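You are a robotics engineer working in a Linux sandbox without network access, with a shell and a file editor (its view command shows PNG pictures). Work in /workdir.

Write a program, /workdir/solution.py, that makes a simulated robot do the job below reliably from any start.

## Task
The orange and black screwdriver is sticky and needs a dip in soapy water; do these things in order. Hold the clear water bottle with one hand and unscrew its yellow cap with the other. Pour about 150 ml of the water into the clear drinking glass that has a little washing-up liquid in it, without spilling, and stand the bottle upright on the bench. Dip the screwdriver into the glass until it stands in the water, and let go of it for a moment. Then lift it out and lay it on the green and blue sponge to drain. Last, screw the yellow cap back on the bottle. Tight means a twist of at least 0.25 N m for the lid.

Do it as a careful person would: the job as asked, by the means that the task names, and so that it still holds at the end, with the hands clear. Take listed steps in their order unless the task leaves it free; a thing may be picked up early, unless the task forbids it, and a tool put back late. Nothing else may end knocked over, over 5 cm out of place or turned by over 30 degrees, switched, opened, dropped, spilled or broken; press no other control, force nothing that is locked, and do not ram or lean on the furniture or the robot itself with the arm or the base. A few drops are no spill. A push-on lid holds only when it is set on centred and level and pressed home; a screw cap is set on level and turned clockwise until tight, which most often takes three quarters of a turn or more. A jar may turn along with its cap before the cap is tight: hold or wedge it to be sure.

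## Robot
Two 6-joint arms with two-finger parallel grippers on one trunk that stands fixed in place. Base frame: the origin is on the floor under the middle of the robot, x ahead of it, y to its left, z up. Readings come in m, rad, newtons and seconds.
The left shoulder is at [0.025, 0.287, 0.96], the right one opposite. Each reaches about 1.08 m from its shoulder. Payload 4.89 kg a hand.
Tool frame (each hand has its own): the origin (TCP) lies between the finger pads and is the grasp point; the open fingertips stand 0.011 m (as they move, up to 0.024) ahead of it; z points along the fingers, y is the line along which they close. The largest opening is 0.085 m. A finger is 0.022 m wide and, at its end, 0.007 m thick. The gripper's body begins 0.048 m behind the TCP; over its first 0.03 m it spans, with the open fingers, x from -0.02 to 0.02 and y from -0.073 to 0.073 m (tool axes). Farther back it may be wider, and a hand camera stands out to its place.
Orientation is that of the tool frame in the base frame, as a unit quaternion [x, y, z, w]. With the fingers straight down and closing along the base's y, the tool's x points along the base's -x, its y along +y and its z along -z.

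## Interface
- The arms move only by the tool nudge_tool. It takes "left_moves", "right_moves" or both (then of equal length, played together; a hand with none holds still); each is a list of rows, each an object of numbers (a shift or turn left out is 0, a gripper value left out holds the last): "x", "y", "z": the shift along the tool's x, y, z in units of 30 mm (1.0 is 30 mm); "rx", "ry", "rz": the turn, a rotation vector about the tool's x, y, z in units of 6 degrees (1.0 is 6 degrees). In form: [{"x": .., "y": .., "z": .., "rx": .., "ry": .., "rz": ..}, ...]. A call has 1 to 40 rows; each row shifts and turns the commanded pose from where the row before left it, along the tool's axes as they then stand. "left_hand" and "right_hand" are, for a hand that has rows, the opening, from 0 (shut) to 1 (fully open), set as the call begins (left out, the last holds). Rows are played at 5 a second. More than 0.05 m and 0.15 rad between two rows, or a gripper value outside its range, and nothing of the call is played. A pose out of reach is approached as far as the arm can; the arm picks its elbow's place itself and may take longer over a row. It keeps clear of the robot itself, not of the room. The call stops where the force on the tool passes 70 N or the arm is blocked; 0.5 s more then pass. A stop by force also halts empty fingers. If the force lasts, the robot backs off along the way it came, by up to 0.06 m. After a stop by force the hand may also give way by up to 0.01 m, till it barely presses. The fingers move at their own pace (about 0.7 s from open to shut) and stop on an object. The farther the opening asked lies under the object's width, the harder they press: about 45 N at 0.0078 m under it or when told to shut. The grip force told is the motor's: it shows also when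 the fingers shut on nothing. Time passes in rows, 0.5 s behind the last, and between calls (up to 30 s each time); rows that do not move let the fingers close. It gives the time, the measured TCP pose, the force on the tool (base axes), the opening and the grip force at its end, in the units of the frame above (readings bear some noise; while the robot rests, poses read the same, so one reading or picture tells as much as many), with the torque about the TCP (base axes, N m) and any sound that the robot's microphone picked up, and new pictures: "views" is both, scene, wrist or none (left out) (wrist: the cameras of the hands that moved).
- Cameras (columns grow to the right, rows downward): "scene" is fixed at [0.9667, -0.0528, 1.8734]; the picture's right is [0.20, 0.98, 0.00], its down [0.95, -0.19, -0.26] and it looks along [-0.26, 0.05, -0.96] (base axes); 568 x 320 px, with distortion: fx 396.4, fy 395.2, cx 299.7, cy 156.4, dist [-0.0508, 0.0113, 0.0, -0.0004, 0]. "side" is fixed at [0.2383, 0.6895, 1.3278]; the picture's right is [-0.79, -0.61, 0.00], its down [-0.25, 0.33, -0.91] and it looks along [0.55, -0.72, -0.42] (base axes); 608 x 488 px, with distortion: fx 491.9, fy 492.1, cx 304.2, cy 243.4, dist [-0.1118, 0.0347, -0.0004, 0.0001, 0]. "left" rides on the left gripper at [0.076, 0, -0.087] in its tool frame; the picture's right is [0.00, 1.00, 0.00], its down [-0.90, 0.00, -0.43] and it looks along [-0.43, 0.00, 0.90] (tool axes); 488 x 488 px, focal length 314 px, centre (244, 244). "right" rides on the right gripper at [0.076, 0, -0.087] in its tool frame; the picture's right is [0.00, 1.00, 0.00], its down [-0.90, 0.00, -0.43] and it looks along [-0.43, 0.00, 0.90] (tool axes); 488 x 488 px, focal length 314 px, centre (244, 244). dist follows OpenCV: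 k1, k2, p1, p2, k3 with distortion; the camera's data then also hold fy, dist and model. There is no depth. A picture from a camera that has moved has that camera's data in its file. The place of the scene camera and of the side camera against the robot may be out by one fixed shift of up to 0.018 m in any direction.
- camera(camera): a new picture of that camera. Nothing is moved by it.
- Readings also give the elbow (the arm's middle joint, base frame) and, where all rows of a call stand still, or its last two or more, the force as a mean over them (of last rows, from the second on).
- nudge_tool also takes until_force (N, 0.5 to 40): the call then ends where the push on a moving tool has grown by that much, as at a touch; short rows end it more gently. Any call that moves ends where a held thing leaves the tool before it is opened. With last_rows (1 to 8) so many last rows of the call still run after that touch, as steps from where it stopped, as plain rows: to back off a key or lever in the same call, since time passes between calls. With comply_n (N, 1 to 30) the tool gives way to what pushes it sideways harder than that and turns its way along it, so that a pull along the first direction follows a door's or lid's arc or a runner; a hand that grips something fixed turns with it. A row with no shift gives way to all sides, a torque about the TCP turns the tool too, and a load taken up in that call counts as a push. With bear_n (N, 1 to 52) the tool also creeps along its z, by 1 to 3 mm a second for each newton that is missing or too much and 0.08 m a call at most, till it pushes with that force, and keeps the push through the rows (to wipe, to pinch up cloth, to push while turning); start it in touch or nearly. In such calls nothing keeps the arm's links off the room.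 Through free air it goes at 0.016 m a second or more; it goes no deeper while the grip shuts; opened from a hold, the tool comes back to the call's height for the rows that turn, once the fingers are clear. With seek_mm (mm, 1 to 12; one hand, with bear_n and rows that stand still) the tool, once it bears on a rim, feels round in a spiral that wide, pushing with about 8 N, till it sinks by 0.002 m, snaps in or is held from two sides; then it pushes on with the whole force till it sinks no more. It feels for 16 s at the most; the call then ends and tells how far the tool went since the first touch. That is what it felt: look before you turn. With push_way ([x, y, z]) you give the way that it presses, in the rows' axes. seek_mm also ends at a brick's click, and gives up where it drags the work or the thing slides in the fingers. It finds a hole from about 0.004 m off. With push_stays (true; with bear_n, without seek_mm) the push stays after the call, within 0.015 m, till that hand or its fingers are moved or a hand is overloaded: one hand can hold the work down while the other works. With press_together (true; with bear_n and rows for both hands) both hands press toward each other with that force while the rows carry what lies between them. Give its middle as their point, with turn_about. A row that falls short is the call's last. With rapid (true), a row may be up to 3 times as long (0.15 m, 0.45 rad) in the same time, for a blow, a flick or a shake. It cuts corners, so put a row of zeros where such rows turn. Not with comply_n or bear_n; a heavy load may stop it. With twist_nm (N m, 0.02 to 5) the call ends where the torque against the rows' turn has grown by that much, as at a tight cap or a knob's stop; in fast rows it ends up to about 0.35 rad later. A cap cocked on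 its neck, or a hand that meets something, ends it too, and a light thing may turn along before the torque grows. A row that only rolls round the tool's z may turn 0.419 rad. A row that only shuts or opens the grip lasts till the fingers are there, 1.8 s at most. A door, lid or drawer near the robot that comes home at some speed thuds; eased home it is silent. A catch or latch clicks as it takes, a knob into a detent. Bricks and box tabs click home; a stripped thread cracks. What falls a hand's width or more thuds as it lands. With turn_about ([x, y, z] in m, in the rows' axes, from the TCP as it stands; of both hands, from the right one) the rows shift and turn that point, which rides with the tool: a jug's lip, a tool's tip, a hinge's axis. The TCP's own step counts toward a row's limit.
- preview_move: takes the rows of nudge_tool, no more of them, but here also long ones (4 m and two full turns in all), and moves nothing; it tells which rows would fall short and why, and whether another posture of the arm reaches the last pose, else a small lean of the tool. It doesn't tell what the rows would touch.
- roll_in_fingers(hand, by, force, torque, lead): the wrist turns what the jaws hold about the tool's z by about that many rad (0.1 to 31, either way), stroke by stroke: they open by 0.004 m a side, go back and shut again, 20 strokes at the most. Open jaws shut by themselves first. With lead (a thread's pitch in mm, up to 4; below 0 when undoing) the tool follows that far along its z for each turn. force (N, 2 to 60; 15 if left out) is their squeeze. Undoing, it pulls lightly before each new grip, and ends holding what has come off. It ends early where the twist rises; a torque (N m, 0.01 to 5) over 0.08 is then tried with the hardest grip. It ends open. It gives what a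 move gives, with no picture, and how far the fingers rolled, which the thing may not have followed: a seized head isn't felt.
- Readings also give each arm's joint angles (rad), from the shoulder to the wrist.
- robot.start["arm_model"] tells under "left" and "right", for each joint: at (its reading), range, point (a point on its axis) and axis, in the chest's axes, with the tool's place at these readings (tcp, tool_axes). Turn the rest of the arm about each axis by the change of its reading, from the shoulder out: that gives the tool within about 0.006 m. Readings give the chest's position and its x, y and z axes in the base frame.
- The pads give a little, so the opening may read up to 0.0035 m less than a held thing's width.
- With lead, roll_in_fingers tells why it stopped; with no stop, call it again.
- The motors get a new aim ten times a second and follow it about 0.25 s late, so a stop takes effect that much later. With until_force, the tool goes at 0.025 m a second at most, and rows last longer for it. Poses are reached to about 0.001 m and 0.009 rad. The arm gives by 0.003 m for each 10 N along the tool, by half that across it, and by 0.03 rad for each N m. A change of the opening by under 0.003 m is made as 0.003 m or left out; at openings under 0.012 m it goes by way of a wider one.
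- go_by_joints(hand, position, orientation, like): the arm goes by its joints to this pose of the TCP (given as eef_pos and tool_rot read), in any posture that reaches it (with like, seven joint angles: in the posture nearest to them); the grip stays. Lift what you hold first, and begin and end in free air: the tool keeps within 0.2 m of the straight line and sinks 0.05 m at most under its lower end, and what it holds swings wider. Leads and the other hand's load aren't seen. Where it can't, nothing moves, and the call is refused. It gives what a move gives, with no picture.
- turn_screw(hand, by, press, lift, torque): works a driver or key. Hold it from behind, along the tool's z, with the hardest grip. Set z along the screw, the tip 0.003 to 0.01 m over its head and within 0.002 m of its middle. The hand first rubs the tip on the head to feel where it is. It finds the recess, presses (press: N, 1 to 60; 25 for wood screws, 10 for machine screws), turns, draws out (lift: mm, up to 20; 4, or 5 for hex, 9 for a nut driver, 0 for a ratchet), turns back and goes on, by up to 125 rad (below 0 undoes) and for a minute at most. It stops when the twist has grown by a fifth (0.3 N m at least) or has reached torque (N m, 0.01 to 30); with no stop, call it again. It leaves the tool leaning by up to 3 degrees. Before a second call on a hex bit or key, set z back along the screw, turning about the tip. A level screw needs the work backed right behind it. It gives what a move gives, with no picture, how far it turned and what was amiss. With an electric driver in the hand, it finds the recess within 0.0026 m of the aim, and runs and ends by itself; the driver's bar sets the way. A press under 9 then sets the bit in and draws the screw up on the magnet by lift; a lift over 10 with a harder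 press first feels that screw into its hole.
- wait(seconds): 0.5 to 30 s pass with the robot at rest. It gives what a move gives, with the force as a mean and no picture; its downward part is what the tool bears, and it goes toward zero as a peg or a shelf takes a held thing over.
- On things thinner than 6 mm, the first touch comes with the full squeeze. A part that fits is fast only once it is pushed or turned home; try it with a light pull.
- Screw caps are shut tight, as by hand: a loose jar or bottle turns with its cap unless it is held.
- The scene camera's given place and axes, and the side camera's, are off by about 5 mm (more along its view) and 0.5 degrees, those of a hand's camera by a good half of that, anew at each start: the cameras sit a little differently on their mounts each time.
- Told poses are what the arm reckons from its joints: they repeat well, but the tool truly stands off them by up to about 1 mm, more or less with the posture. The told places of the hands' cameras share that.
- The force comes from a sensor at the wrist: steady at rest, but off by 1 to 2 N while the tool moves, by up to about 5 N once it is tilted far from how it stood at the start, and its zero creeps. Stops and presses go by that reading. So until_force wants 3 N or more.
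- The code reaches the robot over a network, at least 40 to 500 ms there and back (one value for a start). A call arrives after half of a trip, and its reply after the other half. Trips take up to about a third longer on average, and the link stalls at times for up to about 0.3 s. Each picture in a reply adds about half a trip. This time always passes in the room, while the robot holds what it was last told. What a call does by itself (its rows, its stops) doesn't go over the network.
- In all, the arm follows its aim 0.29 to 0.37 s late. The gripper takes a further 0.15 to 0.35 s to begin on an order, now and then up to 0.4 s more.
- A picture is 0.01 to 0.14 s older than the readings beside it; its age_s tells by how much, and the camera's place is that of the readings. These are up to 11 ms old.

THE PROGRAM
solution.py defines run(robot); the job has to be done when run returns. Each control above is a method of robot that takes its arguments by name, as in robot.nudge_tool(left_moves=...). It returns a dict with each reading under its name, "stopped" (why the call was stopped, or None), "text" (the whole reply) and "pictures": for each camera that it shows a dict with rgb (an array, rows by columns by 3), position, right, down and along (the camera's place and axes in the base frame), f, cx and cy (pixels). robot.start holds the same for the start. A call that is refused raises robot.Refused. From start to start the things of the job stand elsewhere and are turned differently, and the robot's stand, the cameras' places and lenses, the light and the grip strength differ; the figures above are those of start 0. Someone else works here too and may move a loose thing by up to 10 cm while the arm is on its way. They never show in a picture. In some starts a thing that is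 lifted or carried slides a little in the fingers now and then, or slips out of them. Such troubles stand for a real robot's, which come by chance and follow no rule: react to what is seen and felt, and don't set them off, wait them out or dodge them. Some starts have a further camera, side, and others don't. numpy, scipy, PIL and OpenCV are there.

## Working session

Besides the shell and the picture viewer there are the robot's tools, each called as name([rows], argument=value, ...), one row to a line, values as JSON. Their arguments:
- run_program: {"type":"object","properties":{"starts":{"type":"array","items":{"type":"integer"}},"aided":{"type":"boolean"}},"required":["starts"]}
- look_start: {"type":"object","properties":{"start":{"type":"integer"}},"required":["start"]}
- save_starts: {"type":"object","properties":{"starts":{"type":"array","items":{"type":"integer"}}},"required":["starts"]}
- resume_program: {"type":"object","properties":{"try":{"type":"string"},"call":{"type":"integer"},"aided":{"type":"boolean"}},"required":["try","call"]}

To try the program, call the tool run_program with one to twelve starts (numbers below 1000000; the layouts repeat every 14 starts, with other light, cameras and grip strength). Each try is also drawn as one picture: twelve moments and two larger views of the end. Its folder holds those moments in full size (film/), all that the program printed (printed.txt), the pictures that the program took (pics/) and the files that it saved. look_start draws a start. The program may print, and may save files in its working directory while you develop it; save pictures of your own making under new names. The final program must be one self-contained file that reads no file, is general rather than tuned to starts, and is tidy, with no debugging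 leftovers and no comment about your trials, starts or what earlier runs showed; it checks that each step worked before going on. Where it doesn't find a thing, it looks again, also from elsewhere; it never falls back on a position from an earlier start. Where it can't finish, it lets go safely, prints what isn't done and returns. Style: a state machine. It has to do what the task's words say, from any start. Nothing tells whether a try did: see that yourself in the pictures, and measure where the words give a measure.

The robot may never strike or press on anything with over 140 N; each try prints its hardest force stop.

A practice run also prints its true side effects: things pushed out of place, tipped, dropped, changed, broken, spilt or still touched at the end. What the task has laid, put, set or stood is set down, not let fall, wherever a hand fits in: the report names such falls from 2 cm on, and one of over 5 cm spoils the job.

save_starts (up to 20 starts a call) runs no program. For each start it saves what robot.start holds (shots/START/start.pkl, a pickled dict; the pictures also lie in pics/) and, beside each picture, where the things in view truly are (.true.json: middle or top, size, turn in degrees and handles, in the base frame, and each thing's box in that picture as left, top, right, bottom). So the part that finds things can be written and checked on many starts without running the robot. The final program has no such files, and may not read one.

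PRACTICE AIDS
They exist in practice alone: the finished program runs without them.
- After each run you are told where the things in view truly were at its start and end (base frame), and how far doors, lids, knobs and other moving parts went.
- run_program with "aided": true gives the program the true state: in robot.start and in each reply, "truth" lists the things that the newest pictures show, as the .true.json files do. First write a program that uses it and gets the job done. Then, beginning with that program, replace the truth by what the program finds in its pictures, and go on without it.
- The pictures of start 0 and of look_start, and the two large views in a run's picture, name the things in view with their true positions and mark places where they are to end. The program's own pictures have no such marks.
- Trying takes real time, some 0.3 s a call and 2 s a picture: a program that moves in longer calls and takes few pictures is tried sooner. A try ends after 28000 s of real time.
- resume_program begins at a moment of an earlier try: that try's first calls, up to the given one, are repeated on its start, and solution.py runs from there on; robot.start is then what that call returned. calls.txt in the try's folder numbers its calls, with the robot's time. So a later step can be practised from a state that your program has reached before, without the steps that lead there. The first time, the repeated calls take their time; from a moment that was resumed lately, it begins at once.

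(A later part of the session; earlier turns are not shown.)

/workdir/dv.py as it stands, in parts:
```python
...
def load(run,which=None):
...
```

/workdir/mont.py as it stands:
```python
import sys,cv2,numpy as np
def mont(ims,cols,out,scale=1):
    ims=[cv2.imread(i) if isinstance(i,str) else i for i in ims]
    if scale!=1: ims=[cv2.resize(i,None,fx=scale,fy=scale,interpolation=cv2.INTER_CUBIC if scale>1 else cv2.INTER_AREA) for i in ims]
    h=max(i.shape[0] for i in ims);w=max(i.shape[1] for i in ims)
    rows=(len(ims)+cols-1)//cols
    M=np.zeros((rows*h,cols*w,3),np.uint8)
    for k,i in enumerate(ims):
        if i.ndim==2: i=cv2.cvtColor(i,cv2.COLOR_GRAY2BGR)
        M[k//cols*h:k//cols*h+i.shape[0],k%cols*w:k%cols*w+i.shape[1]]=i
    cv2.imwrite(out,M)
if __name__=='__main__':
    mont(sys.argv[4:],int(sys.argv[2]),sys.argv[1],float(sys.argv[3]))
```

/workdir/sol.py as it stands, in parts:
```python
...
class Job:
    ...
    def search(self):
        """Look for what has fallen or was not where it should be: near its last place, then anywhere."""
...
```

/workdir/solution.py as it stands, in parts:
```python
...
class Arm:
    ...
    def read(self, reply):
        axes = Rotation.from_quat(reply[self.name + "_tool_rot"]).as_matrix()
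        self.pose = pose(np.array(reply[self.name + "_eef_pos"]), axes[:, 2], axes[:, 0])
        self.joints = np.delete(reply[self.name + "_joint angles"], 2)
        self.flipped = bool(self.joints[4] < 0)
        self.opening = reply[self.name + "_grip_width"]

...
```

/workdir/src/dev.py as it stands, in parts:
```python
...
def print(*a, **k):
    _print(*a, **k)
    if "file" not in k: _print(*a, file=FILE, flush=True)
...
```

```bash
cd /workdir && sed -n 22,45p src/1_core.py; grep -n -A8 "^def lying(" src/*.py; python3 - <<'E'
import cv2,glob
from mont import mont
ims=[]
for f in ['runs/045_start61748/pics/213_left.png','runs/045_start61748/pics/214_left.png','runs/045_start61748/pics/222_left.png']:
    ims.append(cv2.resize(cv2.imread(f),(560,560)))
mont(ims,3,'v/d61748.png')
E
python3 - <<'E'
import pickle,glob,numpy as np,re
# true end pose of the screwdriver relative to the sponge in aided runs
rows=[]
for d in sorted(glob.glob('/workdir/runs/0*_start*')):
    try: L=pickle.load(open(d+'/views.pkl','rb'))
    except Exception as e: continue
    last=None
    for v in L:
        t=v['truth']
        if v.get('rest')=='sponge' and 'cross screwdriver' in t and 'sponge' in t: last=t
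    if last:
        a,s=last['cross screwdriver'],last['sponge']
        off=np.array(a['centre'])-s['centre']
        yaw=np.radians(a.get('turn',a.get('yaw',0)))
        u=np.array([np.cos(yaw),np.sin(yaw)])
        n=int(re.search(r'start(\d+)',d).group(1))
        rows.append((d[-16:],n%14,round(off[:2]@u*1000),round(np.cross(u,off[:2])*1000),round(a['centre'][2]*1000),a.get('tilt')))
print(last)
for r in sorted(rows,key=lambda r:r[4]): print(r)
E
```

```text
NO_BALLS = np.array([[0.0, 0.0, -9.0, 0.0]])

# The things are round: each is a table of (distance along its axis, radius there).
BOTTLE = np.array([[0, .026], [.008, .032], [.136, .032], [.19, .013], [.193, .017], [.2, .017],
                   [.203, .014], [.213, .0135]])
RING = np.array([[.197, .0156], [.2015, .0156]])
LABEL = np.array([[.061, .031], [.109, .031]])
CAP = np.array([[0, .0158], [.0115, .0157], [.013, .0143]])
HANDLE = np.array([[0, .007], [.003, .0125], [.008, .0157], [.018, .0162], [.05, .0153], [.07, .0139],
                   [.081, .0125], [.095, .0127], [.101, .011], [.104, .007]])
DRIVER = np.vstack([HANDLE, [[.106, .003], [.204, .003]]])
GLASS_INSIDE = np.array([[.011, .029], [.11, .0335]])
MOUTH, LIP_RADIUS, CAP_SEAT, CAP_HEIGHT, THREAD_RISE = 0.213, 0.012, 0.203, 0.013, 0.0025
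HOLD_HEIGHT, CAP_GRIP_HEIGHT = 0.095, 0.0245
DRIVER_LENGTH, HANDLE_RADIUS, DRIVER_BALANCE, LYING_SLOPE = 0.204, 0.016, 0.058, 0.045
HANDLE_BANDS = (0.019, 0.0805)  # the handle is black between these, orange outside
GLASS_RIM, GLASS_RADIUS, GLASS_FLOOR, SOAP_LEVEL = 0.11, 0.035, 0.011, 0.018
SPONGE_SIZE = (0.092, 0.0625, 0.032)
GLASS = np.array([[0, GLASS_RADIUS - 0.003], [GLASS_RIM, GLASS_RADIUS + 0.001]])
PROFILES = {"bottle": BOTTLE, "cap": CAP, "driver": DRIVER, "glass": GLASS}

WANTED, TIGHTENING_TORQUE, LEAST_TURN = 150.0, 0.45, 3.0
FIRST_TILT, LAST_TILT = 45 * DEG, 106 * DEG

src/2_sight.py:347:def lying(place, yaw, along):
src/2_sight.py-348-    """The screwdriver as it lies on something flat, with the point that far along it at the place."""
src/2_sight.py-349-    axis = unit(heading(yaw) - LYING_SLOPE * UP)
src/2_sight.py-350-    return pose(place - along * axis, axis, -UP)
src/2_sight.py-351-
src/2_sight.py-352-
src/2_sight.py-353-def cap_lying(place, axis):
src/2_sight.py-354-    """The cap on the bench with its middle over the place: upright, on its side or upside down."""
src/2_sight.py-355-    middle = on_bench(place) + np.interp(np.abs(axis[..., 2:]), [0, 1], [CAP[0, 1], CAP_HEIGHT / 2]) * UP
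None
('uns/020_start119', 7, -802, -561, 765, 0)
('uns/012_start100', 2, 33, -3, 787, 164)
('uns/027_start151', 11, 32, 0, 787, 166)
('uns/026_start140', 0, 32, 1, 788, 161)
('uns/027_start160', 6, 29, 9, 788, 162)
('uns/028_start173', 5, 27, 1, 788, 168)
('uns/012_start106', 8, 32, -2, 791, 163)
('uns/020_start110', 12, 33, 9, 793, 79)
('uns/020_start112', 0, 32, 6, 793, 78)
('uns/021_start120', 8, 33, -3, 793, 80)
('uns/023_start120', 8, 30, -6, 793, 79)
('uns/023_start131', 5, 31, 0, 793, 80)
('uns/025_start134', 8, 25, -7, 793, 79)
('uns/025_start144', 4, 33, 5, 793, 78)
('uns/025_start145', 5, 31, 8, 793, 79)
('uns/027_start154', 0, 32, 6, 793, 79)
('uns/027_start159', 5, 32, 1, 793, 81)
('uns/028_start162', 8, 31, -1, 793, 81)
('uns/028_start169', 1, 30, -5, 793, 100)
('uns/043_start219', 9, 30, -1, 793, 78)
('uns/012_start103', 5, 33, 10, 794, 79)
('uns/020_start117', 5, 31, -4, 794, 79)
('uns/021_start123', 11, 32, -1, 794, 78)
('uns/021_start126', 0, 31, 6, 794, 77)
('uns/022_start123', 11, 32, -1, 794, 78)
('uns/023_start109', 11, 33, -1, 794, 79)
('uns/023_start137', 11, 32, -2, 794, 79)
('uns/025_start142', 2, 34, 10, 794, 79)
('uns/025_start143', 3, 30, 9, 794, 78)
('uns/028_start163', 9, 31, -3, 794, 78)
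('uns/028_start165', 11, 33, 9, 794, 79)
('uns/028_start166', 12, 33, 9, 794, 78)
('uns/035_start200', 4, 33, 0, 794, 79)
('runs/011_start12', 12, 31, -13, 795, 7)
('uns/012_start101', 3, 35, -1, 795, 10)
('uns/012_start104', 6, 33, -5, 795, 8)
('uns/012_start105', 7, 29, -13, 795, 6)
('uns/020_start108', 10, 31, 1, 795, 8)
('uns/020_start111', 13, 36, -5, 795, 66)
('uns/020_start113', 1, 33, -2, 795, 9)
('uns/020_start115', 3, 32, -8, 795, 9)
('uns/020_start118', 6, 30, -1, 795, 11)
('uns/021_start119', 7, 29, -7, 795, 8)
('uns/021_start122', 10, 32, 2, 795, 12)
('uns/021_start124', 12, 30, -13, 795, 9)
('uns/021_start128', 2, 34, -12, 795, 10)
('uns/023_start130', 4, 32, 1, 795, 14)
('uns/023_start132', 6, 31, -11, 795, 12)
('uns/023_start133', 7, 31, -3, 795, 7)
('uns/023_start136', 10, 27, 12, 795, 10)
('uns/023_start138', 12, 32, -10, 795, 7)
('uns/025_start146', 6, 32, 1, 795, 6)
('uns/025_start147', 7, 30, -14, 795, 11)
('uns/025_start148', 8, 32, 2, 795, 7)
('uns/025_start150', 10, 35, -10, 795, 7)
('uns/027_start149', 9, 31, 1, 795, 47)
('uns/027_start152', 12, 31, -11, 795, 8)
('uns/027_start156', 2, 35, -12, 795, 7)
('uns/027_start161', 7, 34, -1, 795, 14)
('uns/028_start168', 0, 26, 0, 795, 16)
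('uns/028_start170', 2, 36, 7, 795, 48)
('uns/035_start221', 11, 30, 0, 795, 49)
('uns/043_start170', 2, 32, -12, 795, 9)
('/043_start500509', 9, 31, -1, 795, 47)
('/runs/010_start2', 2, 35, -5, 796, 16)
('uns/012_start102', 4, 34, 0, 796, 11)
('uns/020_start109', 11, 30, 7, 796, 43)
('uns/020_start114', 2, 36, 8, 796, 47)
('uns/020_start116', 4, 32, 4, 796, 20)
('uns/021_start111', 13, 35, -2, 796, 42)
('uns/021_start121', 9, 32, 0, 796, 45)
('uns/021_start125', 13, 34, -3, 796, 44)
('uns/021_start127', 1, 31, -11, 796, 6)
('uns/021_start129', 3, 33, 3, 796, 43)
('uns/023_start135', 9, 32, -3, 796, 38)
('uns/023_start139', 13, 35, -3, 796, 43)
('uns/025_start141', 1, 30, -4, 796, 38)
('uns/027_start153', 13, 34, -2, 796, 44)
('uns/027_start155', 1, 36, 4, 796, 7)
('uns/027_start157', 3, 33, -7, 796, 42)
('uns/027_start158', 4, 34, 0, 796, 6)
('uns/028_start164', 10, 30, 1, 796, 19)
('uns/028_start167', 13, 33, -3, 796, 45)
('uns/028_start171', 3, 32, -4, 796, 42)
('uns/028_start172', 4, 33, 1, 796, 6)
('uns/035_start203', 7, 31, 3, 796, 35)
('uns/035_start207', 11, 31, -2, 796, 38)
('uns/043_start161', 7, 33, 0, 796, 41)<stdin>:17: DeprecationWarning: Arrays of 2-dimensional vectors are deprecated. Use arrays of 3-dimensional vectors instead. (deprecated in NumPy 2.0)
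```

View /workdir/v/d61748.png

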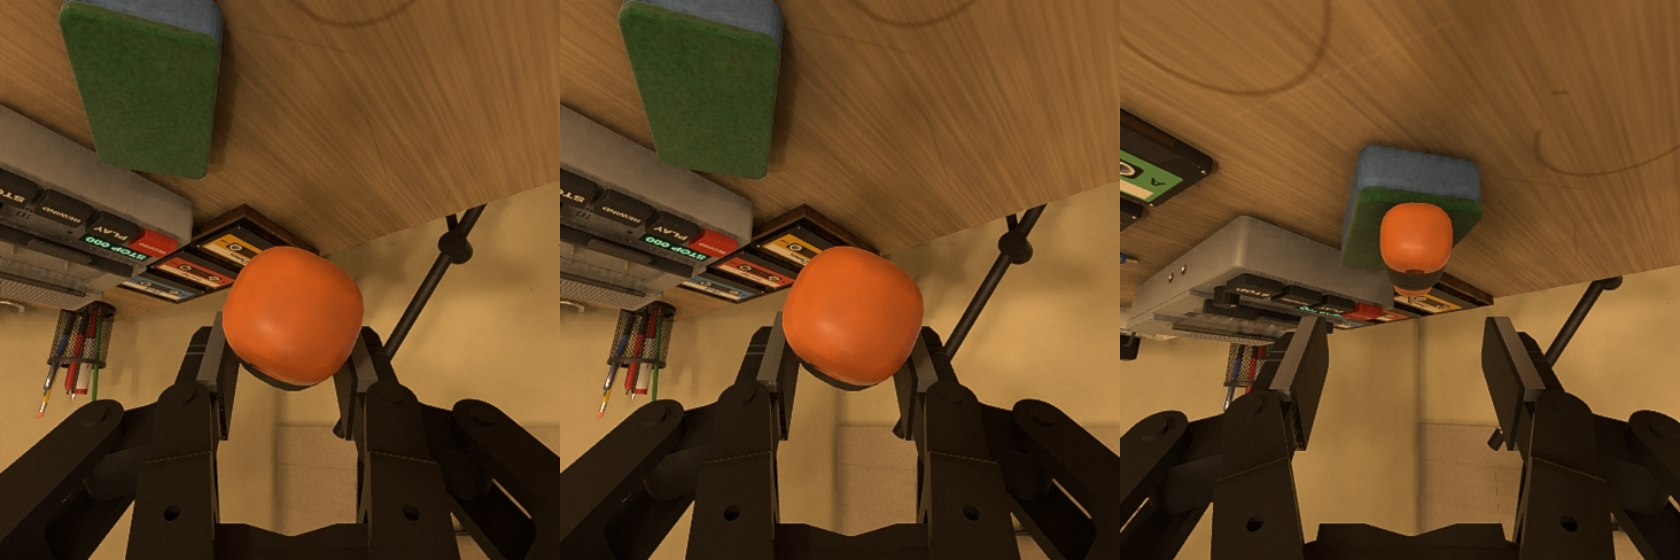

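```bash
cd /workdir && cat dv.py | head -40; python3 - <<'E'
import pickle
for d in ['027_start151','026_start140','027_start160','028_start173','027_start152']:
    L=pickle.load(open(f'/workdir/runs/{d}/views.pkl','rb'))
    vs=[(i,v) for i,v in enumerate(L) if v.get('rest')=='sponge' and 'cross screwdriver' in v['truth']]
    print(d,[(i,v['camera']) for i,v in vs]); print('  ',vs[-1][1]['truth']['cross screwdriver'])
E
ls runs/045_start61748/pics | grep -c side; ls runs/045_start61748/film; grep -n -A14 "^def driver_marks" src/2_sight.py; grep -n -A30 "^def fit" src/2_sight.py
```

```text
"""offline helpers: load(run) -> list of (View, meta); overlay(view, marks, pose)"""
from sol import *
import pickle,glob,sys,time
from mont import mont
from t_col import truth
np.set_printoptions(precision=3,suppress=True,linewidth=200)
KEY = {"bottle": "water bottle", "glass": "drinking glass", "driver": "cross screwdriver", "sponge": "sponge", "cap": "lid"}
def metas(run): return pickle.load(open(run+'/views.pkl','rb'))
def load(run,which=None):
    L=metas(run); fs=[f for f in sorted(glob.glob(run+'/pics/*.png')) if not f.split('/')[-1].startswith('000')]
    fs=fs[len(fs)-len(L):]
    def pic(i): return dict(L[i]['cam'],rgb=cv2.imread(fs[i])[...,::-1].copy(),name=L[i]['camera'])
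    def told(m): return pose(*(np.array(m['cam'][k]) for k in("position","along","right")))
    eyes=Eyes(None)
    if 'mounts' in L[-1]: eyes.mounts=L[-1]['mounts']
    else:
        for k,c in enumerate(('left','right')):
            idx=[i for i,m in enumerate(L) if m['camera']==c][:2]
            eyes.mounts[c]=np.linalg.inv(L[idx[0]]['arms'][k][0])@told(L[idx[0]])
            eyes.tints[c]=L[idx[0]]['tint']; eyes.calibrate(c,[View(pic(i),told(L[i]),L[i]['tint'],NO_BALLS) for i in idx])
    out=[]
    for i,(m,f) in enumerate(zip(L,fs)):
        if which is not None and i not in which: continue
        c=m['camera']; assert c in f,(i,f)
        m['i']=i; m['file']=f
        P=m['arms'][c=='right'][0]@eyes.mounts[c] if c in('left','right') else eyes.mounts.get(c,told(m))
        out.append((View(pic(i),P,m['tint'],m['screens']),m))
    return out
def true_pose(name,t):
    c=np.array(t['centre'])
    if name=='driver':
        a=heading(t['yaw']*DEG)
        if t.get('tilt',0)>3: a=unit(c-np.array(t['handles'][0]))
        return axis_pose(c-0.102*a,a)
    if name=='sponge':
        k=np.array(t['corners']); e=[level(k[(i+1)%4]-k[i]) for i in range(4)]; return upright(c,bearing(max(e,key=length)))
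    return upright(c)
def overlay(v,marks,P,size=260,half=0.075,centre=None,layer=None):
    c=place_of(P)+0.05*P[:3,2] if centre is None else centre
    uv=v.project(c[None])[0]; k=size/(2*half*v.scale(c))
027_start151 [(65, 'left'), (66, 'scene'), (67, 'left'), (68, 'left'), (69, 'scene'), (70, 'right'), (71, 'right'), (72, 'right'), (73, 'right'), (74, 'scene'), (75, 'scene'), (76, 'right'), (77, 'right'), (78, 'right'), (79, 'right'), (80, 'right'), (81, 'left'), (82, 'scene'), (83, 'scene')]
   {'name': 'cross screwdriver', 'centre': [0.673, 0.355, 0.787], 'size': [0.204, 0.034, 0.031], 'yaw': -178.0, 'tilt': 166, 'foot_top_z': [0.752, 0.822], 'handles': [[0.729, 0.357, 0.797]]}
026_start140 [(9, 'left'), (10, 'scene'), (11, 'left'), (12, 'left'), (13, 'scene'), (14, 'right'), (15, 'right'), (16, 'right'), (17, 'right'), (18, 'right'), (19, 'left'), (20, 'scene'), (21, 'scene')]
   {'name': 'cross screwdriver', 'centre': [0.846, 0.397, 0.788], 'size': [0.204, 0.034, 0.031], 'yaw': 90.0, 'tilt': 161, 'foot_top_z': [0.753, 0.823], 'handles': [[0.847, 0.341, 0.797]]}
027_start160 [(65, 'left'), (66, 'scene'), (67, 'left'), (68, 'left'), (69, 'left'), (70, 'left'), (71, 'scene'), (72, 'right'), (73, 'right'), (74, 'right'), (75, 'right'), (76, 'scene'), (77, 'scene'), (78, 'right'), (79, 'scene'), (80, 'right'), (81, 'right'), (82, 'scene'), (83, 'right'), (84, 'scene'), (85, 'right'), (86, 'right'), (87, 'right'), (88, 'right'), (89, 'right'), (90, 'scene'), (91, 'scene'), (92, 'right'), (93, 'right'), (94, 'right'), (95, 'right'), (96, 'right'), (97, 'left'), (98, 'scene'), (99, 'scene')]
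   {'name': 'cross screwdriver', 'centre': [0.773, 0.548, 0.788], 'size': [0.204, 0.034, 0.031], 'yaw': 66.0, 'tilt': 162, 'foot_top_z': [0.753, 0.823], 'handles': [[0.75, 0.497, 0.797]]}
028_start173 [(67, 'left'), (68, 'scene'), (69, 'left'), (70, 'left'), (71, 'scene'), (72, 'right'), (73, 'right'), (74, 'right'), (75, 'right'), (76, 'right'), (77, 'left'), (78, 'scene'), (79, 'scene')]
   {'name': 'cross screwdriver', 'centre': [0.777, 0.229, 0.788], 'size': [0.204, 0.034, 0.031], 'yaw': -82.0, 'tilt': 168, 'foot_top_z': [0.753, 0.822], 'handles': [[0.769, 0.284, 0.797]]}
027_start152 [(61, 'left'), (62, 'scene'), (63, 'left'), (64, 'left'), (65, 'scene'), (66, 'right'), (67, 'right'), (68, 'right'), (69, 'right'), (70, 'right'), (71, 'left'), (72, 'scene'), (73, 'scene')]
   {'name': 'cross screwdriver', 'centre': [0.706, 0.373, 0.795], 'size': [0.204, 0.034, 0.031], 'yaw': -122.0, 'tilt': 8, 'foot_top_z': [0.773, 0.818], 'handles': [[0.736, 0.421, 0.797]]}
2
00_0s.png
01_22s.png
02_44s.png
03_108s.png
04_134s.png
05_170s.png
06_212s.png
07_266s.png
08_317s.png
09_411s.png
10_496s.png
11_550s.png
238:def driver_marks(view, placed):
239-    points, normals = outline(view, placed, hoops(HANDLE, 24), 72)
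240-    from_black = np.abs(points[:, 2] - np.mean(HANDLE_BANDS)) - np.ptp(HANDLE_BANDS) / 2
241-    marks = [Mark(layer, points[part], normals[part])
242-             for layer, part in (("orange", from_black > 0.002), ("black", from_black < -0.004))]
243-    forward = unit(np.diff(view.project(apply(placed, np.array([0 * UP, 0.1 * UP]))), axis=0))
244-    facing = bearing(apply(np.linalg.inv(placed), view.place[None])[0])
245-    for along, sign in zip(HANDLE_BANDS, (1, -1)):
246-        arc = np.interp(along, *HANDLE.T) * heading(facing + np.linspace(-0.9, 0.9, 7)) + along * UP
247-        marks.append(Mark("orange", arc, np.repeat(sign * forward, len(arc), axis=0)))
248-    shaft = np.linspace(0.115, DRIVER_LENGTH - 0.004, 16)[:, None] * UP
249-    return marks + [Mark("shade", shaft, normals_along(view, placed, shaft), 0.006)]
250-
251-
252-def finger_marks(view, placed):
284:def fit(views, marks_of, guess, moves, reaches=(0.014, 0.008, 0.004, 0.004), trust=0.02):
285-    """Shift and turn a thing from its guessed pose until its marks lie on the pictures' edges.
286-
287-    Each row of moves is a way in which it is free: a shift and a turn about its origin, in the
288-    base's axes. The quality is the share of the marks in view that the pictures bear out.
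289-    """
290-    def posed(amounts):
291-        shift, turn = np.split(amounts @ moves, 2)
292-        axes = Rotation.from_rotvec(turn).as_matrix() @ guess[:3, :3]
293-        return pose(place_of(guess) + shift, axes[:, 2], axes[:, 0])
294-
295-    amounts = np.zeros(len(moves))
296-    for reach in reaches:
297-        placed, rows, total = posed(amounts), [], 0
298-        nudged = np.stack([posed(amounts + 1e-4 * way) for way in np.eye(len(moves))])
299-        for view in views:
300-            for mark in marks_of(view, placed):
301-                total += len(mark.points)
302-                seen = view.sees(apply(placed, mark.points))
303-                if not seen.any():
304-                    continue
305-                mark = mark._replace(points=mark.points[seen], normals=mark.normals[seen])
306-                scale = view.scale(place_of(placed))
307-                offsets, strengths = trace(view, placed, mark, reach)
308-                flow = view.project(apply(nudged, mark.points)) - view.project(apply(placed, mark.points))
309-                slopes = dot(flow, mark.normals)[..., 0].T / 1e-4
310-                spread = np.full(len(offsets), 0.7 + reach * scale / 4)
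311-                rows.append(np.column_stack([offsets, strengths, spread, slopes]))
312-        if sum(map(len, rows)) <= 0.3 * total / len(views):
313-            return Sighting(guess, 0.0, math.inf)
314-        rows = np.vstack(rows)
```

```bash
cd /workdir; cat src/1_core.py
```

```text
"""Pour water into a glass of soap, dip a screwdriver in it, drain it on a sponge, recap the bottle.

The file has five parts: geometry, the robot, sight, a model of the bench with a planner on it,
and the state machine that does the job. Lengths are in m, angles in rad, volumes in ml.
"""
import copy
import itertools
import math
from collections import Counter, namedtuple
from contextlib import contextmanager, suppress
from enum import Enum

import cv2
import numpy as np
from scipy import ndimage
from scipy.spatial.transform import Rotation, Slerp

BENCH = 0.75
UP = np.array([0.0, 0.0, 1.0])
AHEAD = np.array([1.0, 0.0, 0.0])
DEG = math.pi / 180
NO_BALLS = np.array([[0.0, 0.0, -9.0, 0.0]])

# The things are round: each is a table of (distance along its axis, radius there).
BOTTLE = np.array([[0, .026], [.008, .032], [.136, .032], [.19, .013], [.193, .017], [.2, .017],
                   [.203, .014], [.213, .0135]])
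RING = np.array([[.197, .0156], [.2015, .0156]])
LABEL = np.array([[.061, .031], [.109, .031]])
CAP = np.array([[0, .0158], [.0115, .0157], [.013, .0143]])
HANDLE = np.array([[0, .007], [.003, .0125], [.008, .0157], [.018, .0162], [.05, .0153], [.07, .0139],
                   [.081, .0125], [.095, .0127], [.101, .011], [.104, .007]])
DRIVER = np.vstack([HANDLE, [[.106, .003], [.204, .003]]])
GLASS_INSIDE = np.array([[.011, .029], [.11, .0335]])
MOUTH, LIP_RADIUS, CAP_SEAT, CAP_HEIGHT, THREAD_RISE = 0.213, 0.012, 0.203, 0.013, 0.0025
HOLD_HEIGHT, CAP_GRIP_HEIGHT = 0.095, 0.0245
DRIVER_LENGTH, HANDLE_RADIUS, DRIVER_BALANCE, LYING_SLOPE = 0.204, 0.016, 0.058, 0.045
HANDLE_BANDS = (0.019, 0.0805)  # the handle is black between these, orange outside
GLASS_RIM, GLASS_RADIUS, GLASS_FLOOR, SOAP_LEVEL = 0.11, 0.035, 0.011, 0.018
SPONGE_SIZE = (0.092, 0.0625, 0.032)
GLASS = np.array([[0, GLASS_RADIUS - 0.003], [GLASS_RIM, GLASS_RADIUS + 0.001]])
PROFILES = {"bottle": BOTTLE, "cap": CAP, "driver": DRIVER, "glass": GLASS}

WANTED, TIGHTENING_TORQUE, LEAST_TURN = 150.0, 0.45, 3.0
FIRST_TILT, LAST_TILT = 45 * DEG, 106 * DEG


class Setback(Exception):
    """A step did not work; the state machine decides what to do next."""


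class Impasse(Setback):
    """A step cannot be done, however often it is tried."""


# ---------------------------------------------------------------- geometry

def dot(a, b):
    return np.sum(a * b, axis=-1, keepdims=True)


def length(v):
    return np.linalg.norm(v, axis=-1)


def unit(v):
    return v / np.maximum(length(v), 1e-9)[..., None]


def heading(angle):
    angle = np.asarray(angle, float)
    return np.stack([np.cos(angle), np.sin(angle), np.zeros_like(angle)], axis=-1)


def bearing(v):
    return np.arctan2(v[..., 1], v[..., 0])


def level(v):
    return v * [1.0, 1.0, 0.0]


def on_bench(xy, height=0.0):
    xy = np.asarray(xy, float)[..., :2]
    return np.concatenate([xy, np.full_like(xy[..., :1], BENCH + height)], axis=-1)


def around(count):
    return np.arange(count) * 2 * math.pi / count


def ramp(value, low, high):
    return np.clip((value - low) / (high - low), 0.0, 1.0)


def pose(position, z, x):
    """4x4 poses with their z along z and their x as near to x as can be."""
    position, z, x = np.broadcast_arrays(position, z, x)
    z = unit(z)
    x = unit(x - dot(x, z) * z)
    poses = np.zeros(z.shape[:-1] + (4, 4))
    poses[..., :3, :] = np.stack([x, np.cross(z, x), z, position], axis=-1)
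    poses[..., 3, 3] = 1.0
    return poses


def place_of(poses):
    return poses[..., :3, 3]


def moved(poses, shift):
    return pose(place_of(poses) + shift, poses[..., :3, 2], poses[..., :3, 0])


def raised(poses, height):
    return moved(poses, height * UP)


def backed(poses, distance):
    return moved(poses, -distance * poses[..., :3, 2])


def apply(poses, points):
    return points @ np.swapaxes(poses[..., :3, :3], -1, -2) + poses[..., None, :3, 3]


def course(*poses):
    """Key poses, for one candidate or for many, stacked into paths."""
    return np.stack(np.broadcast_arrays(*poses), axis=-3)


def strides(poses):
    """The shifts and the turns between successive poses."""
    axes = Rotation.from_matrix(poses[:, :3, :3])
    return length(np.diff(place_of(poses), axis=0)), (axes[:-1].inv() * axes[1:]).magnitude()


def resample(poses, step, turn, ease=1):
    """The path in strides no longer than step and turn, speeding up and down over ease strides."""
    distances, angles = strides(poses)
    marks = np.concatenate([[0], np.cumsum(np.maximum(distances / step, angles / turn) + 1e-6)])
    for count in itertools.count(1):
        index = np.arange(count)
        weights = np.minimum(1.0, np.minimum(index + 1, count - index) / ease)
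        if weights.sum() >= marks[-1]:
            break
    at = np.minimum(np.concatenate([[0], np.cumsum(weights)]) * marks[-1] / weights.sum(), marks[-1])
    axes = Slerp(marks, Rotation.from_matrix(poses[:, :3, :3]))(at).as_matrix()
    places = np.stack([np.interp(at, marks, column) for column in place_of(poses).T], axis=-1)
    return pose(places, axes[:, :, 2], axes[:, :, 0])


def axis_pose(origin, axis):
    """A pose for a round thing: its z is the thing's axis."""
    return pose(origin, axis, np.where(np.abs(axis[..., 2:]) < 0.9, UP, AHEAD))


def balls_along(profile, spacing=0.018):
    """Spheres (x, y, z, radius) on the z axis that stand in for a round thing."""
    inset = 0.6 * profile[0, 1]
    span = profile[-1, 0] - inset
    along = inset + np.linspace(0, span, max(1, round(span / spacing)))
    return np.column_stack([0 * along, 0 * along, along, np.interp(along, *profile.T) + 0.002])


def carried(poses, balls):
    places = apply(poses, balls[..., :3])
    return np.concatenate([places, np.broadcast_to(balls[..., 3:], places.shape[:-1] + (1,))], axis=-1)


def gaps_between(balls, others):
    """The gap from each of the spheres to the nearest of the others."""
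    a, b = balls[..., :3], others[:, :3]
    squares = dot(a, a) - 2 * a @ b.T + dot(b, b).T
    return (np.sqrt(np.maximum(squares, 0)) - others[:, 3]).min(axis=-1) - balls[..., 3]


# ---------------------------------------------------------------- the robot

UPPER_ARM, FOREARM, WRIST_SIDE, WRIST_LINK, HAND_LENGTH = 0.425, 0.392, 0.134, 0.1, 0.242
FULL_OPENING, FINGERTIP, FINGER_WIDTH = 0.085, 0.023, 0.022
ROW_SHIFT, ROW_TURN = 0.03, 6 * DEG  # the units of nudge_tool's rows
CAMERA_PLACE, CAMERA_TILT = np.array([0.076, 0.0, -0.0875]), math.asin(0.43)
# Among an arm's spheres: the forearm; then the hand, its fingers and their pads, each with what they hold.
FOREARM_BALLS, HAND_BALLS, FINGER_BALLS, PAD_BALLS = slice(5, 11), slice(16, None), slice(21, None), slice(27, None)

Load = namedtuple("Load", "name pose width")  # a held thing, its pose in the tool frame


def hand_balls(opening):
    """Spheres that cover the gripper and its camera, in the tool frame; the pads come last."""
    shut, half = 1 - opening / FULL_OPENING, opening / 2
    knuckle = np.array([0, 0.055 - 0.005 * shut, -0.085 + 0.022 * shut, 0.018])
    finger = np.array([0, half + 0.015, -0.045 + 0.018 * shut, 0.016])
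    pads = [[0, half + 0.002, z + 0.012 * shut, 0.01] for z in (-0.014, 0.002)]
    body = [[0, 0, -0.135, .042], [0, 0, -0.095, .04], [0.085, 0, -0.1, .027], [0.055, 0, -0.115, .015],
            [-0.043, 0, -0.1, .024]]
    sides = np.array([knuckle, (knuckle + finger) / 2, finger, *pads])
    return np.vstack([body, np.stack([sides, sides * [1, -1, 1, 1]], axis=1).reshape(-1, 4)])


class Arm:
    """Kinematics, shape and latest readings of one arm.

    Each tool pose has two wrist postures: the plain one suits work from above, the flipped one
    keeps the wrist high when the hand is level.
    """

    def __init__(self, name, start):
        model = start["arm_model"][name]
        self.name = name
        self.side = 1.0 if name == "left" else -1.0
        self.base = np.add(start["chest position"], model["point"][0])
        self.limits = np.delete(np.array(model["range"]), 2, axis=0)
        self.load = None
        self.read(start)

    def read(self, reply):
        axes = Rotation.from_quat(reply[self.name + "_tool_rot"]).as_matrix()
        self.pose = pose(np.array(reply[self.name + "_eef_pos"]), axes[:, 2], axes[:, 0])
        self.joints = np.delete(reply[self.name + "_joint angles"], 2)
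        self.flipped = bool(self.joints[4] < 0)
        self.opening = reply[self.name + "_grip_width"]

    def holds(self, name):
        return self.load is not None and self.load.name == name

    def held_pose(self):
        return self.pose @ self.load.pose

    def note_grip(self, placed):
        """Record how the held thing sits in the fingers, given its pose in the base frame."""
        local = np.linalg.inv(self.pose) @ placed
        self.load = self.load._replace(pose=axis_pose(place_of(local), local[:3, 2]))

    def home(self, flipped):
        """A pose well above the bench on the arm's own side."""
        place = np.array([0.62 if flipped else 0.52, 0.44 * self.side, 1.17])
        return pose(place, AHEAD - 0.5 * UP, UP) if flipped else pose(place, -UP, -AHEAD)

    def _plane(self, swing):
        return heading(-self.side * swing), heading(-self.side * (swing + math.pi / 2))

    def solve(self, poses, flipped):
        """Joint angles for the poses, NaN where they are out of reach."""
        x, y, z = (poses[..., :3, i] for i in range(3))
        wrist = place_of(poses) - HAND_LENGTH * z - self.base
        sign = -1.0 if flipped else 1.0
        with np.errstate(invalid="ignore"):
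            swing = -self.side * bearing(wrist) - np.arcsin(WRIST_SIDE / length(level(wrist)))
            out, inward = self._plane(swing)
            pitch = np.arctan2(-sign * dot(z, out)[..., 0], -sign * z[..., 2])
            link = np.cos(pitch)[..., None] * out - np.sin(pitch)[..., None] * UP
            end = wrist - WRIST_LINK * link
            far, high = dot(end, out)[..., 0], end[..., 2]
            elbow = np.arccos((far ** 2 + high ** 2 - UPPER_ARM ** 2 - FOREARM ** 2) / (2 * UPPER_ARM * FOREARM))
            shoulder = np.arctan2(far, high) - np.arctan2(FOREARM * np.sin(elbow), UPPER_ARM + FOREARM * np.cos(elbow))
            middle = self.limits[3].mean()
            bend = (shoulder + elbow - pitch - middle + math.pi) % (2 * math.pi) + middle - math.pi
            yaw = sign * np.arccos(np.clip(dot(z, inward)[..., 0], -1, 1))
            roll = np.arctan2(-self.side * dot(y, link), -dot(x, link))[..., 0]
        return np.stack([swing, shoulder, elbow, bend, yaw, roll], axis=-1)

    def frames(self, joints):
        """The tool's poses, and spheres that cover the links and the wrist."""
        _, shoulder, elbow, bend, yaw, roll = (joints[..., i, None] for i in range(6))
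        out, inward = self._plane(joints[..., 0])
        pitch = shoulder + elbow - bend
        knee = self.base + UPPER_ARM * (np.sin(shoulder) * out + np.cos(shoulder) * UP)
        end = knee + FOREARM * (np.sin(shoulder + elbow) * out + np.cos(shoulder + elbow) * UP)
        link = np.cos(pitch) * out - np.sin(pitch) * UP
        z = np.cos(yaw) * inward - np.sin(yaw) * (np.sin(pitch) * out + np.cos(pitch) * UP)
        x = self.side * np.sin(roll) * np.cross(z, link) - np.cos(roll) * link
        corner = end + WRIST_SIDE * inward
        wrist = corner + WRIST_LINK * link
        places = ([self.base + part * (knee - self.base) + WRIST_SIDE * inward for part in (0.4, 0.7, 1.0)]
                  + [knee + part * (end - knee) for part in (0, 0.2, 0.37, 0.54, 0.7, 0.85, 1.0)]
                  + [end + 0.065 * inward, corner - 0.015 * link, corner + 0.045 * link,
                     wrist - 0.015 * z, wrist + 0.03 * z, wrist + 0.07 * z])
        radii = np.array([.06, .06, .075, .068, .05, .047, .047, .047, .047, .058, .045, .05, .045, .05, .045, .043])
        places = np.stack(places, axis=-2)
        balls = np.concatenate([places, np.broadcast_to(radii[:, None], places.shape[:-1] + (1,))], axis=-1)
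        return pose(wrist + HAND_LENGTH * z, z, x), balls

    def balls(self, joints, opening, load):
        """Spheres for links, wrist, hand and held thing, in this order."""
        tool, links = self.frames(joints)
        parts = [links, carried(tool, hand_balls(opening))]
        if load is not None:
            parts.append(carried(tool @ load.pose, balls_along(PROFILES[load.name])))
        return np.concatenate(parts, axis=-2)

    def balls_now(self):
        return self.balls(self.joints, self.opening, self.load)

    def freedom(self, joints):
        """How far the joints are from their ends and from singular postures, scaled like a gap."""
        to_ends = np.minimum(joints - self.limits[:, 0], self.limits[:, 1] - joints).min(axis=-1)
        return np.minimum.reduce([0.15 * (to_ends - 0.03), 0.1 * (joints[..., 2] - 0.2),
                                  0.1 * (np.abs(np.sin(joints[..., 4])) - 0.15)])


class Dropped(Setback):
    """A held thing has left the fingers."""

    def __init__(self, name):
        super().__init__(f"the {name} slipped out of the fingers")
        self.name = name


class Rig:
    """The robot's controls, in terms of poses."""

    def __init__(self, robot):
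        self.robot = robot
        self.left, self.right = self.arms = Arm("left", robot.start), Arm("right", robot.start)

    def other(self, arm):
        return self.left if arm is self.right else self.right

    def call(self, control, **arguments):
        try:
            reply = getattr(self.robot, control)(**arguments)
        except self.robot.Refused as refusal:
            raise Setback(f"{control} was refused: {refusal}") from refusal
        for arm in self.arms:
            arm.read(reply)
        for arm in self.arms:
            if arm.load is not None and arm.opening < 0.6 * arm.load.width:
                name, arm.load = arm.load.name, None
                raise Dropped(name)
        return reply

    def follow(self, arm, poses, step=0.035, turn=0.12, touch=None):
        """Move through the poses. With touch (N), stop at that push and tell whether it came."""
        path = np.concatenate([arm.pose[None], np.reshape(poses, (-1, 4, 4))])
        path = resample(path, step, turn, ease=1 if touch else 3)[1:]
        options = {"until_force": touch} if touch else {}
        while len(path):
            batch, path = path[:38], path[38:]
            stops = resample(np.stack([arm.pose, batch[0]]), 0.045, 0.14)[:-1]
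            steps = np.concatenate([stops, batch])
            steps = np.linalg.inv(steps[:-1]) @ steps[1:]
            rotations = Rotation.from_matrix(steps[:, :3, :3]).as_rotvec()
            numbers = np.hstack([place_of(steps) / ROW_SHIFT, rotations / ROW_TURN])
            rows = [dict(zip(("x", "y", "z", "rx", "ry", "rz"), row)) for row in numbers.round(5).tolist()]
            reply = self.call("nudge_tool", **{arm.name + "_moves": rows}, **options)
            if reply["stopped"] and touch:
                return True
            shift, twist = strides(np.stack([arm.pose, batch[-1]]))
            if reply["stopped"] or shift[0] > 0.012 or twist[0] > 0.06:
                raise Setback(f"the {arm.name} hand fell short ({reply['stopped'] or 'out of reach'})")
        return False

    def fingers(self, arm, opening):
        share = min(1.0, opening / FULL_OPENING)
        self.call("nudge_tool", **{arm.name + "_moves": [{"x": 0}], arm.name + "_hand": share})

    def release(self, arm, opening):
        arm.load = None
        self.fingers(arm, opening)
        if arm.opening < opening - 0.008:
            self.wait(1.0)

    def wait(self, seconds):
        self.call("wait", seconds=seconds)

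    def change_posture(self, arm, flipped):
        goal = arm.home(flipped)
        self.call("go_by_joints", hand=arm.name, position=place_of(goal).tolist(),
                  orientation=Rotation.from_matrix(goal[:3, :3]).as_quat().tolist(),
                  like=np.insert(arm.solve(goal, flipped), 2, 0.0).tolist())
        if arm.flipped != flipped:
            raise Setback(f"the {arm.name} wrist did not change its posture")

    def picture(self, camera):
        return self.robot.camera(camera=camera)["pictures"][camera]
```

```bash
cd /workdir && python3 - <<'E'
import ast,re,collections
s=open('solution.py').read(); t=ast.parse(s)
names=collections.Counter(re.findall(r'[A-Za-z_]\w*',s))
for n in ast.walk(t):
    if isinstance(n,(ast.FunctionDef,ast.ClassDef)) and names[n.name]<2: print('unused def',n.name)
for n in t.body:
    if isinstance(n,ast.Assign):
        for x in ast.walk(n.targets[0]):
            if isinstance(x,ast.Name) and names[x.id]<2: print('unused const',x.id)
    if isinstance(n,(ast.Import,ast.ImportFrom)):
        for a in n.names:
            if names[a.asname or a.name]<2: print('unused import',a.name)
for i,l in enumerate(s.split('\n'),1):
    if '#' in l and '# ----' not in l: print(i,l.split('#',1)[1])
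E
grep -n -A42 "^def bottle_slip(" src/2_sight.py
```

```text
24  The things are round: each is a table of (distance along its axis, radius there).
37  the handle is black between these, orange outside
181  the units of nudge_tool's rows
183  Among an arm's spheres: the forearm; then the hand, its fingers and their pads, each with what they hold.
186  a held thing, its pose in the tool frame
487  A mark is a stretch of a thing's outline: points in the thing's frame, their outward normals in
488  the picture, the layer that shows it, and the width of the line if it is no edge but a line.
591  the hand hides the lowest rows
939  tool poses at which a step has gone wrong
972  the chart overstates low things, so the fingers may feel their way among them
1036  Paths for each kind of move. Those named after a thing are poses of that thing, not of the tool.
1038  the carried bottle may slide down in the fingers
1039  the wrist can dip this far, to right a bottle that has swung, and stay clear of the bench
1208  name: the pose at which it was last known, or None
1212  the held bottle stands where the other hand can work on its cap
1213  the held bottle has moved in the fingers and is to be taken anew
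1214  the standing bottle may be in the way
1829  about another rise is still to come
180:def bottle_slip(view, gripped, thickness, rim_rows=25):
181-    """The slide and swing of the bottle since it was gripped, by the holding hand's camera; 0 if none shows.
182-
183-    A slip brings the yellow band round the neck into the picture from above, centred like the fingers.
184-    Lower down, where things on the bench show behind it, the band has to be seen whole. Its lower rim
185-    tells by its row and its width where the neck is.
186-    """
187-    slides, swings = (grid.ravel() for grid in np.meshgrid(np.arange(0, 0.06, 0.001), np.arange(-30, 31, 2) * DEG))
188-    rings = view.project(apply(bottle_slipped(gripped, slides, swings), hoops(RING, 48)))
189-    middle, bottoms, straight = rings[..., 0].mean(), rings[..., 1].max(axis=1), swings == 0
190-    on_rim = rings[..., 1] > np.maximum(bottoms - rim_rows, 0)[:, None]
191-    half_widths = (np.abs(rings[..., 0] - middle) * on_rim).max(axis=1)
192-    yellow = ndimage.binary_opening(view.layers["yellow"] > 0.7, np.ones((5, 3)))
193-    labels, _ = ndimage.label(cv2.morphologyEx(yellow.astype(np.uint8), cv2.MORPH_CLOSE, np.ones((1, 15))))
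194-    patches = [np.nonzero(labels == label) for label in np.unique(labels[:, round(middle)])[1:]]
195-    for rows, columns in sorted(patches, key=lambda patch: -len(patch[0])):
196-        bottom = np.percentile(rows, 99)
197-        depth, rim = bottom / view.size[1], columns[rows > bottom - rim_rows]
198-        best = np.argmin((bottoms - bottom) ** 2 + (half_widths - np.ptp(rim) / 2) ** 2 + (swings / (4 * DEG)) ** 2)
199-        usual = np.interp(bottom, bottoms[straight], np.ptp(rings[straight, :, 0], axis=1) / 2)
200-        widest = max(usual, half_widths[best])
201-        sides = np.array([middle - columns.min(), columns.max() - middle])
202-        height = len(rows) / (np.ptp(columns) + 1) * RING[0, 1] / widest
203-        whole = sides.min() > usual * (0.5 + 0.25 * ramp(depth, 0.3, 0.36))
204-        if depth < 0.44 and whole and sides.max() < 1.45 * widest and height < 2.0 * thickness:
205-            return slides[best], swings[best]
206-    return 0.0, 0.0
207-
208-
209-def ring_astray(view, placed, leeway=0.012):
210-    """Whether a hand's camera sees the place where that pose has the bottle's ring, but no ring near it."""
211-    ring = apply(placed, hoops(RING.mean(axis=0, keepdims=True)))
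212-    pixels = view.project(ring)
213-    if not view.sees(ring).all() or pixels[:, 1].max() > 0.85 * view.size[1]:  # the hand hides the lowest rows
214-        return False
215-    offsets = np.linspace(0, leeway, 9)[:, None, None, None] * heading(around(32))[:, None, :2] * view.scale(ring[0])
216-    yellow = view.pick(ndimage.maximum_filter(view.layers["yellow"], 9), pixels + offsets)
217-    return (yellow > 0.5).mean(axis=-1).max() < 0.48
218-
219-
220-def liquid_column(surface):
221-    heights = np.array([GLASS_FLOOR, surface])
222-    return np.column_stack([heights, np.interp(heights, *GLASS_INSIDE.T)])
```

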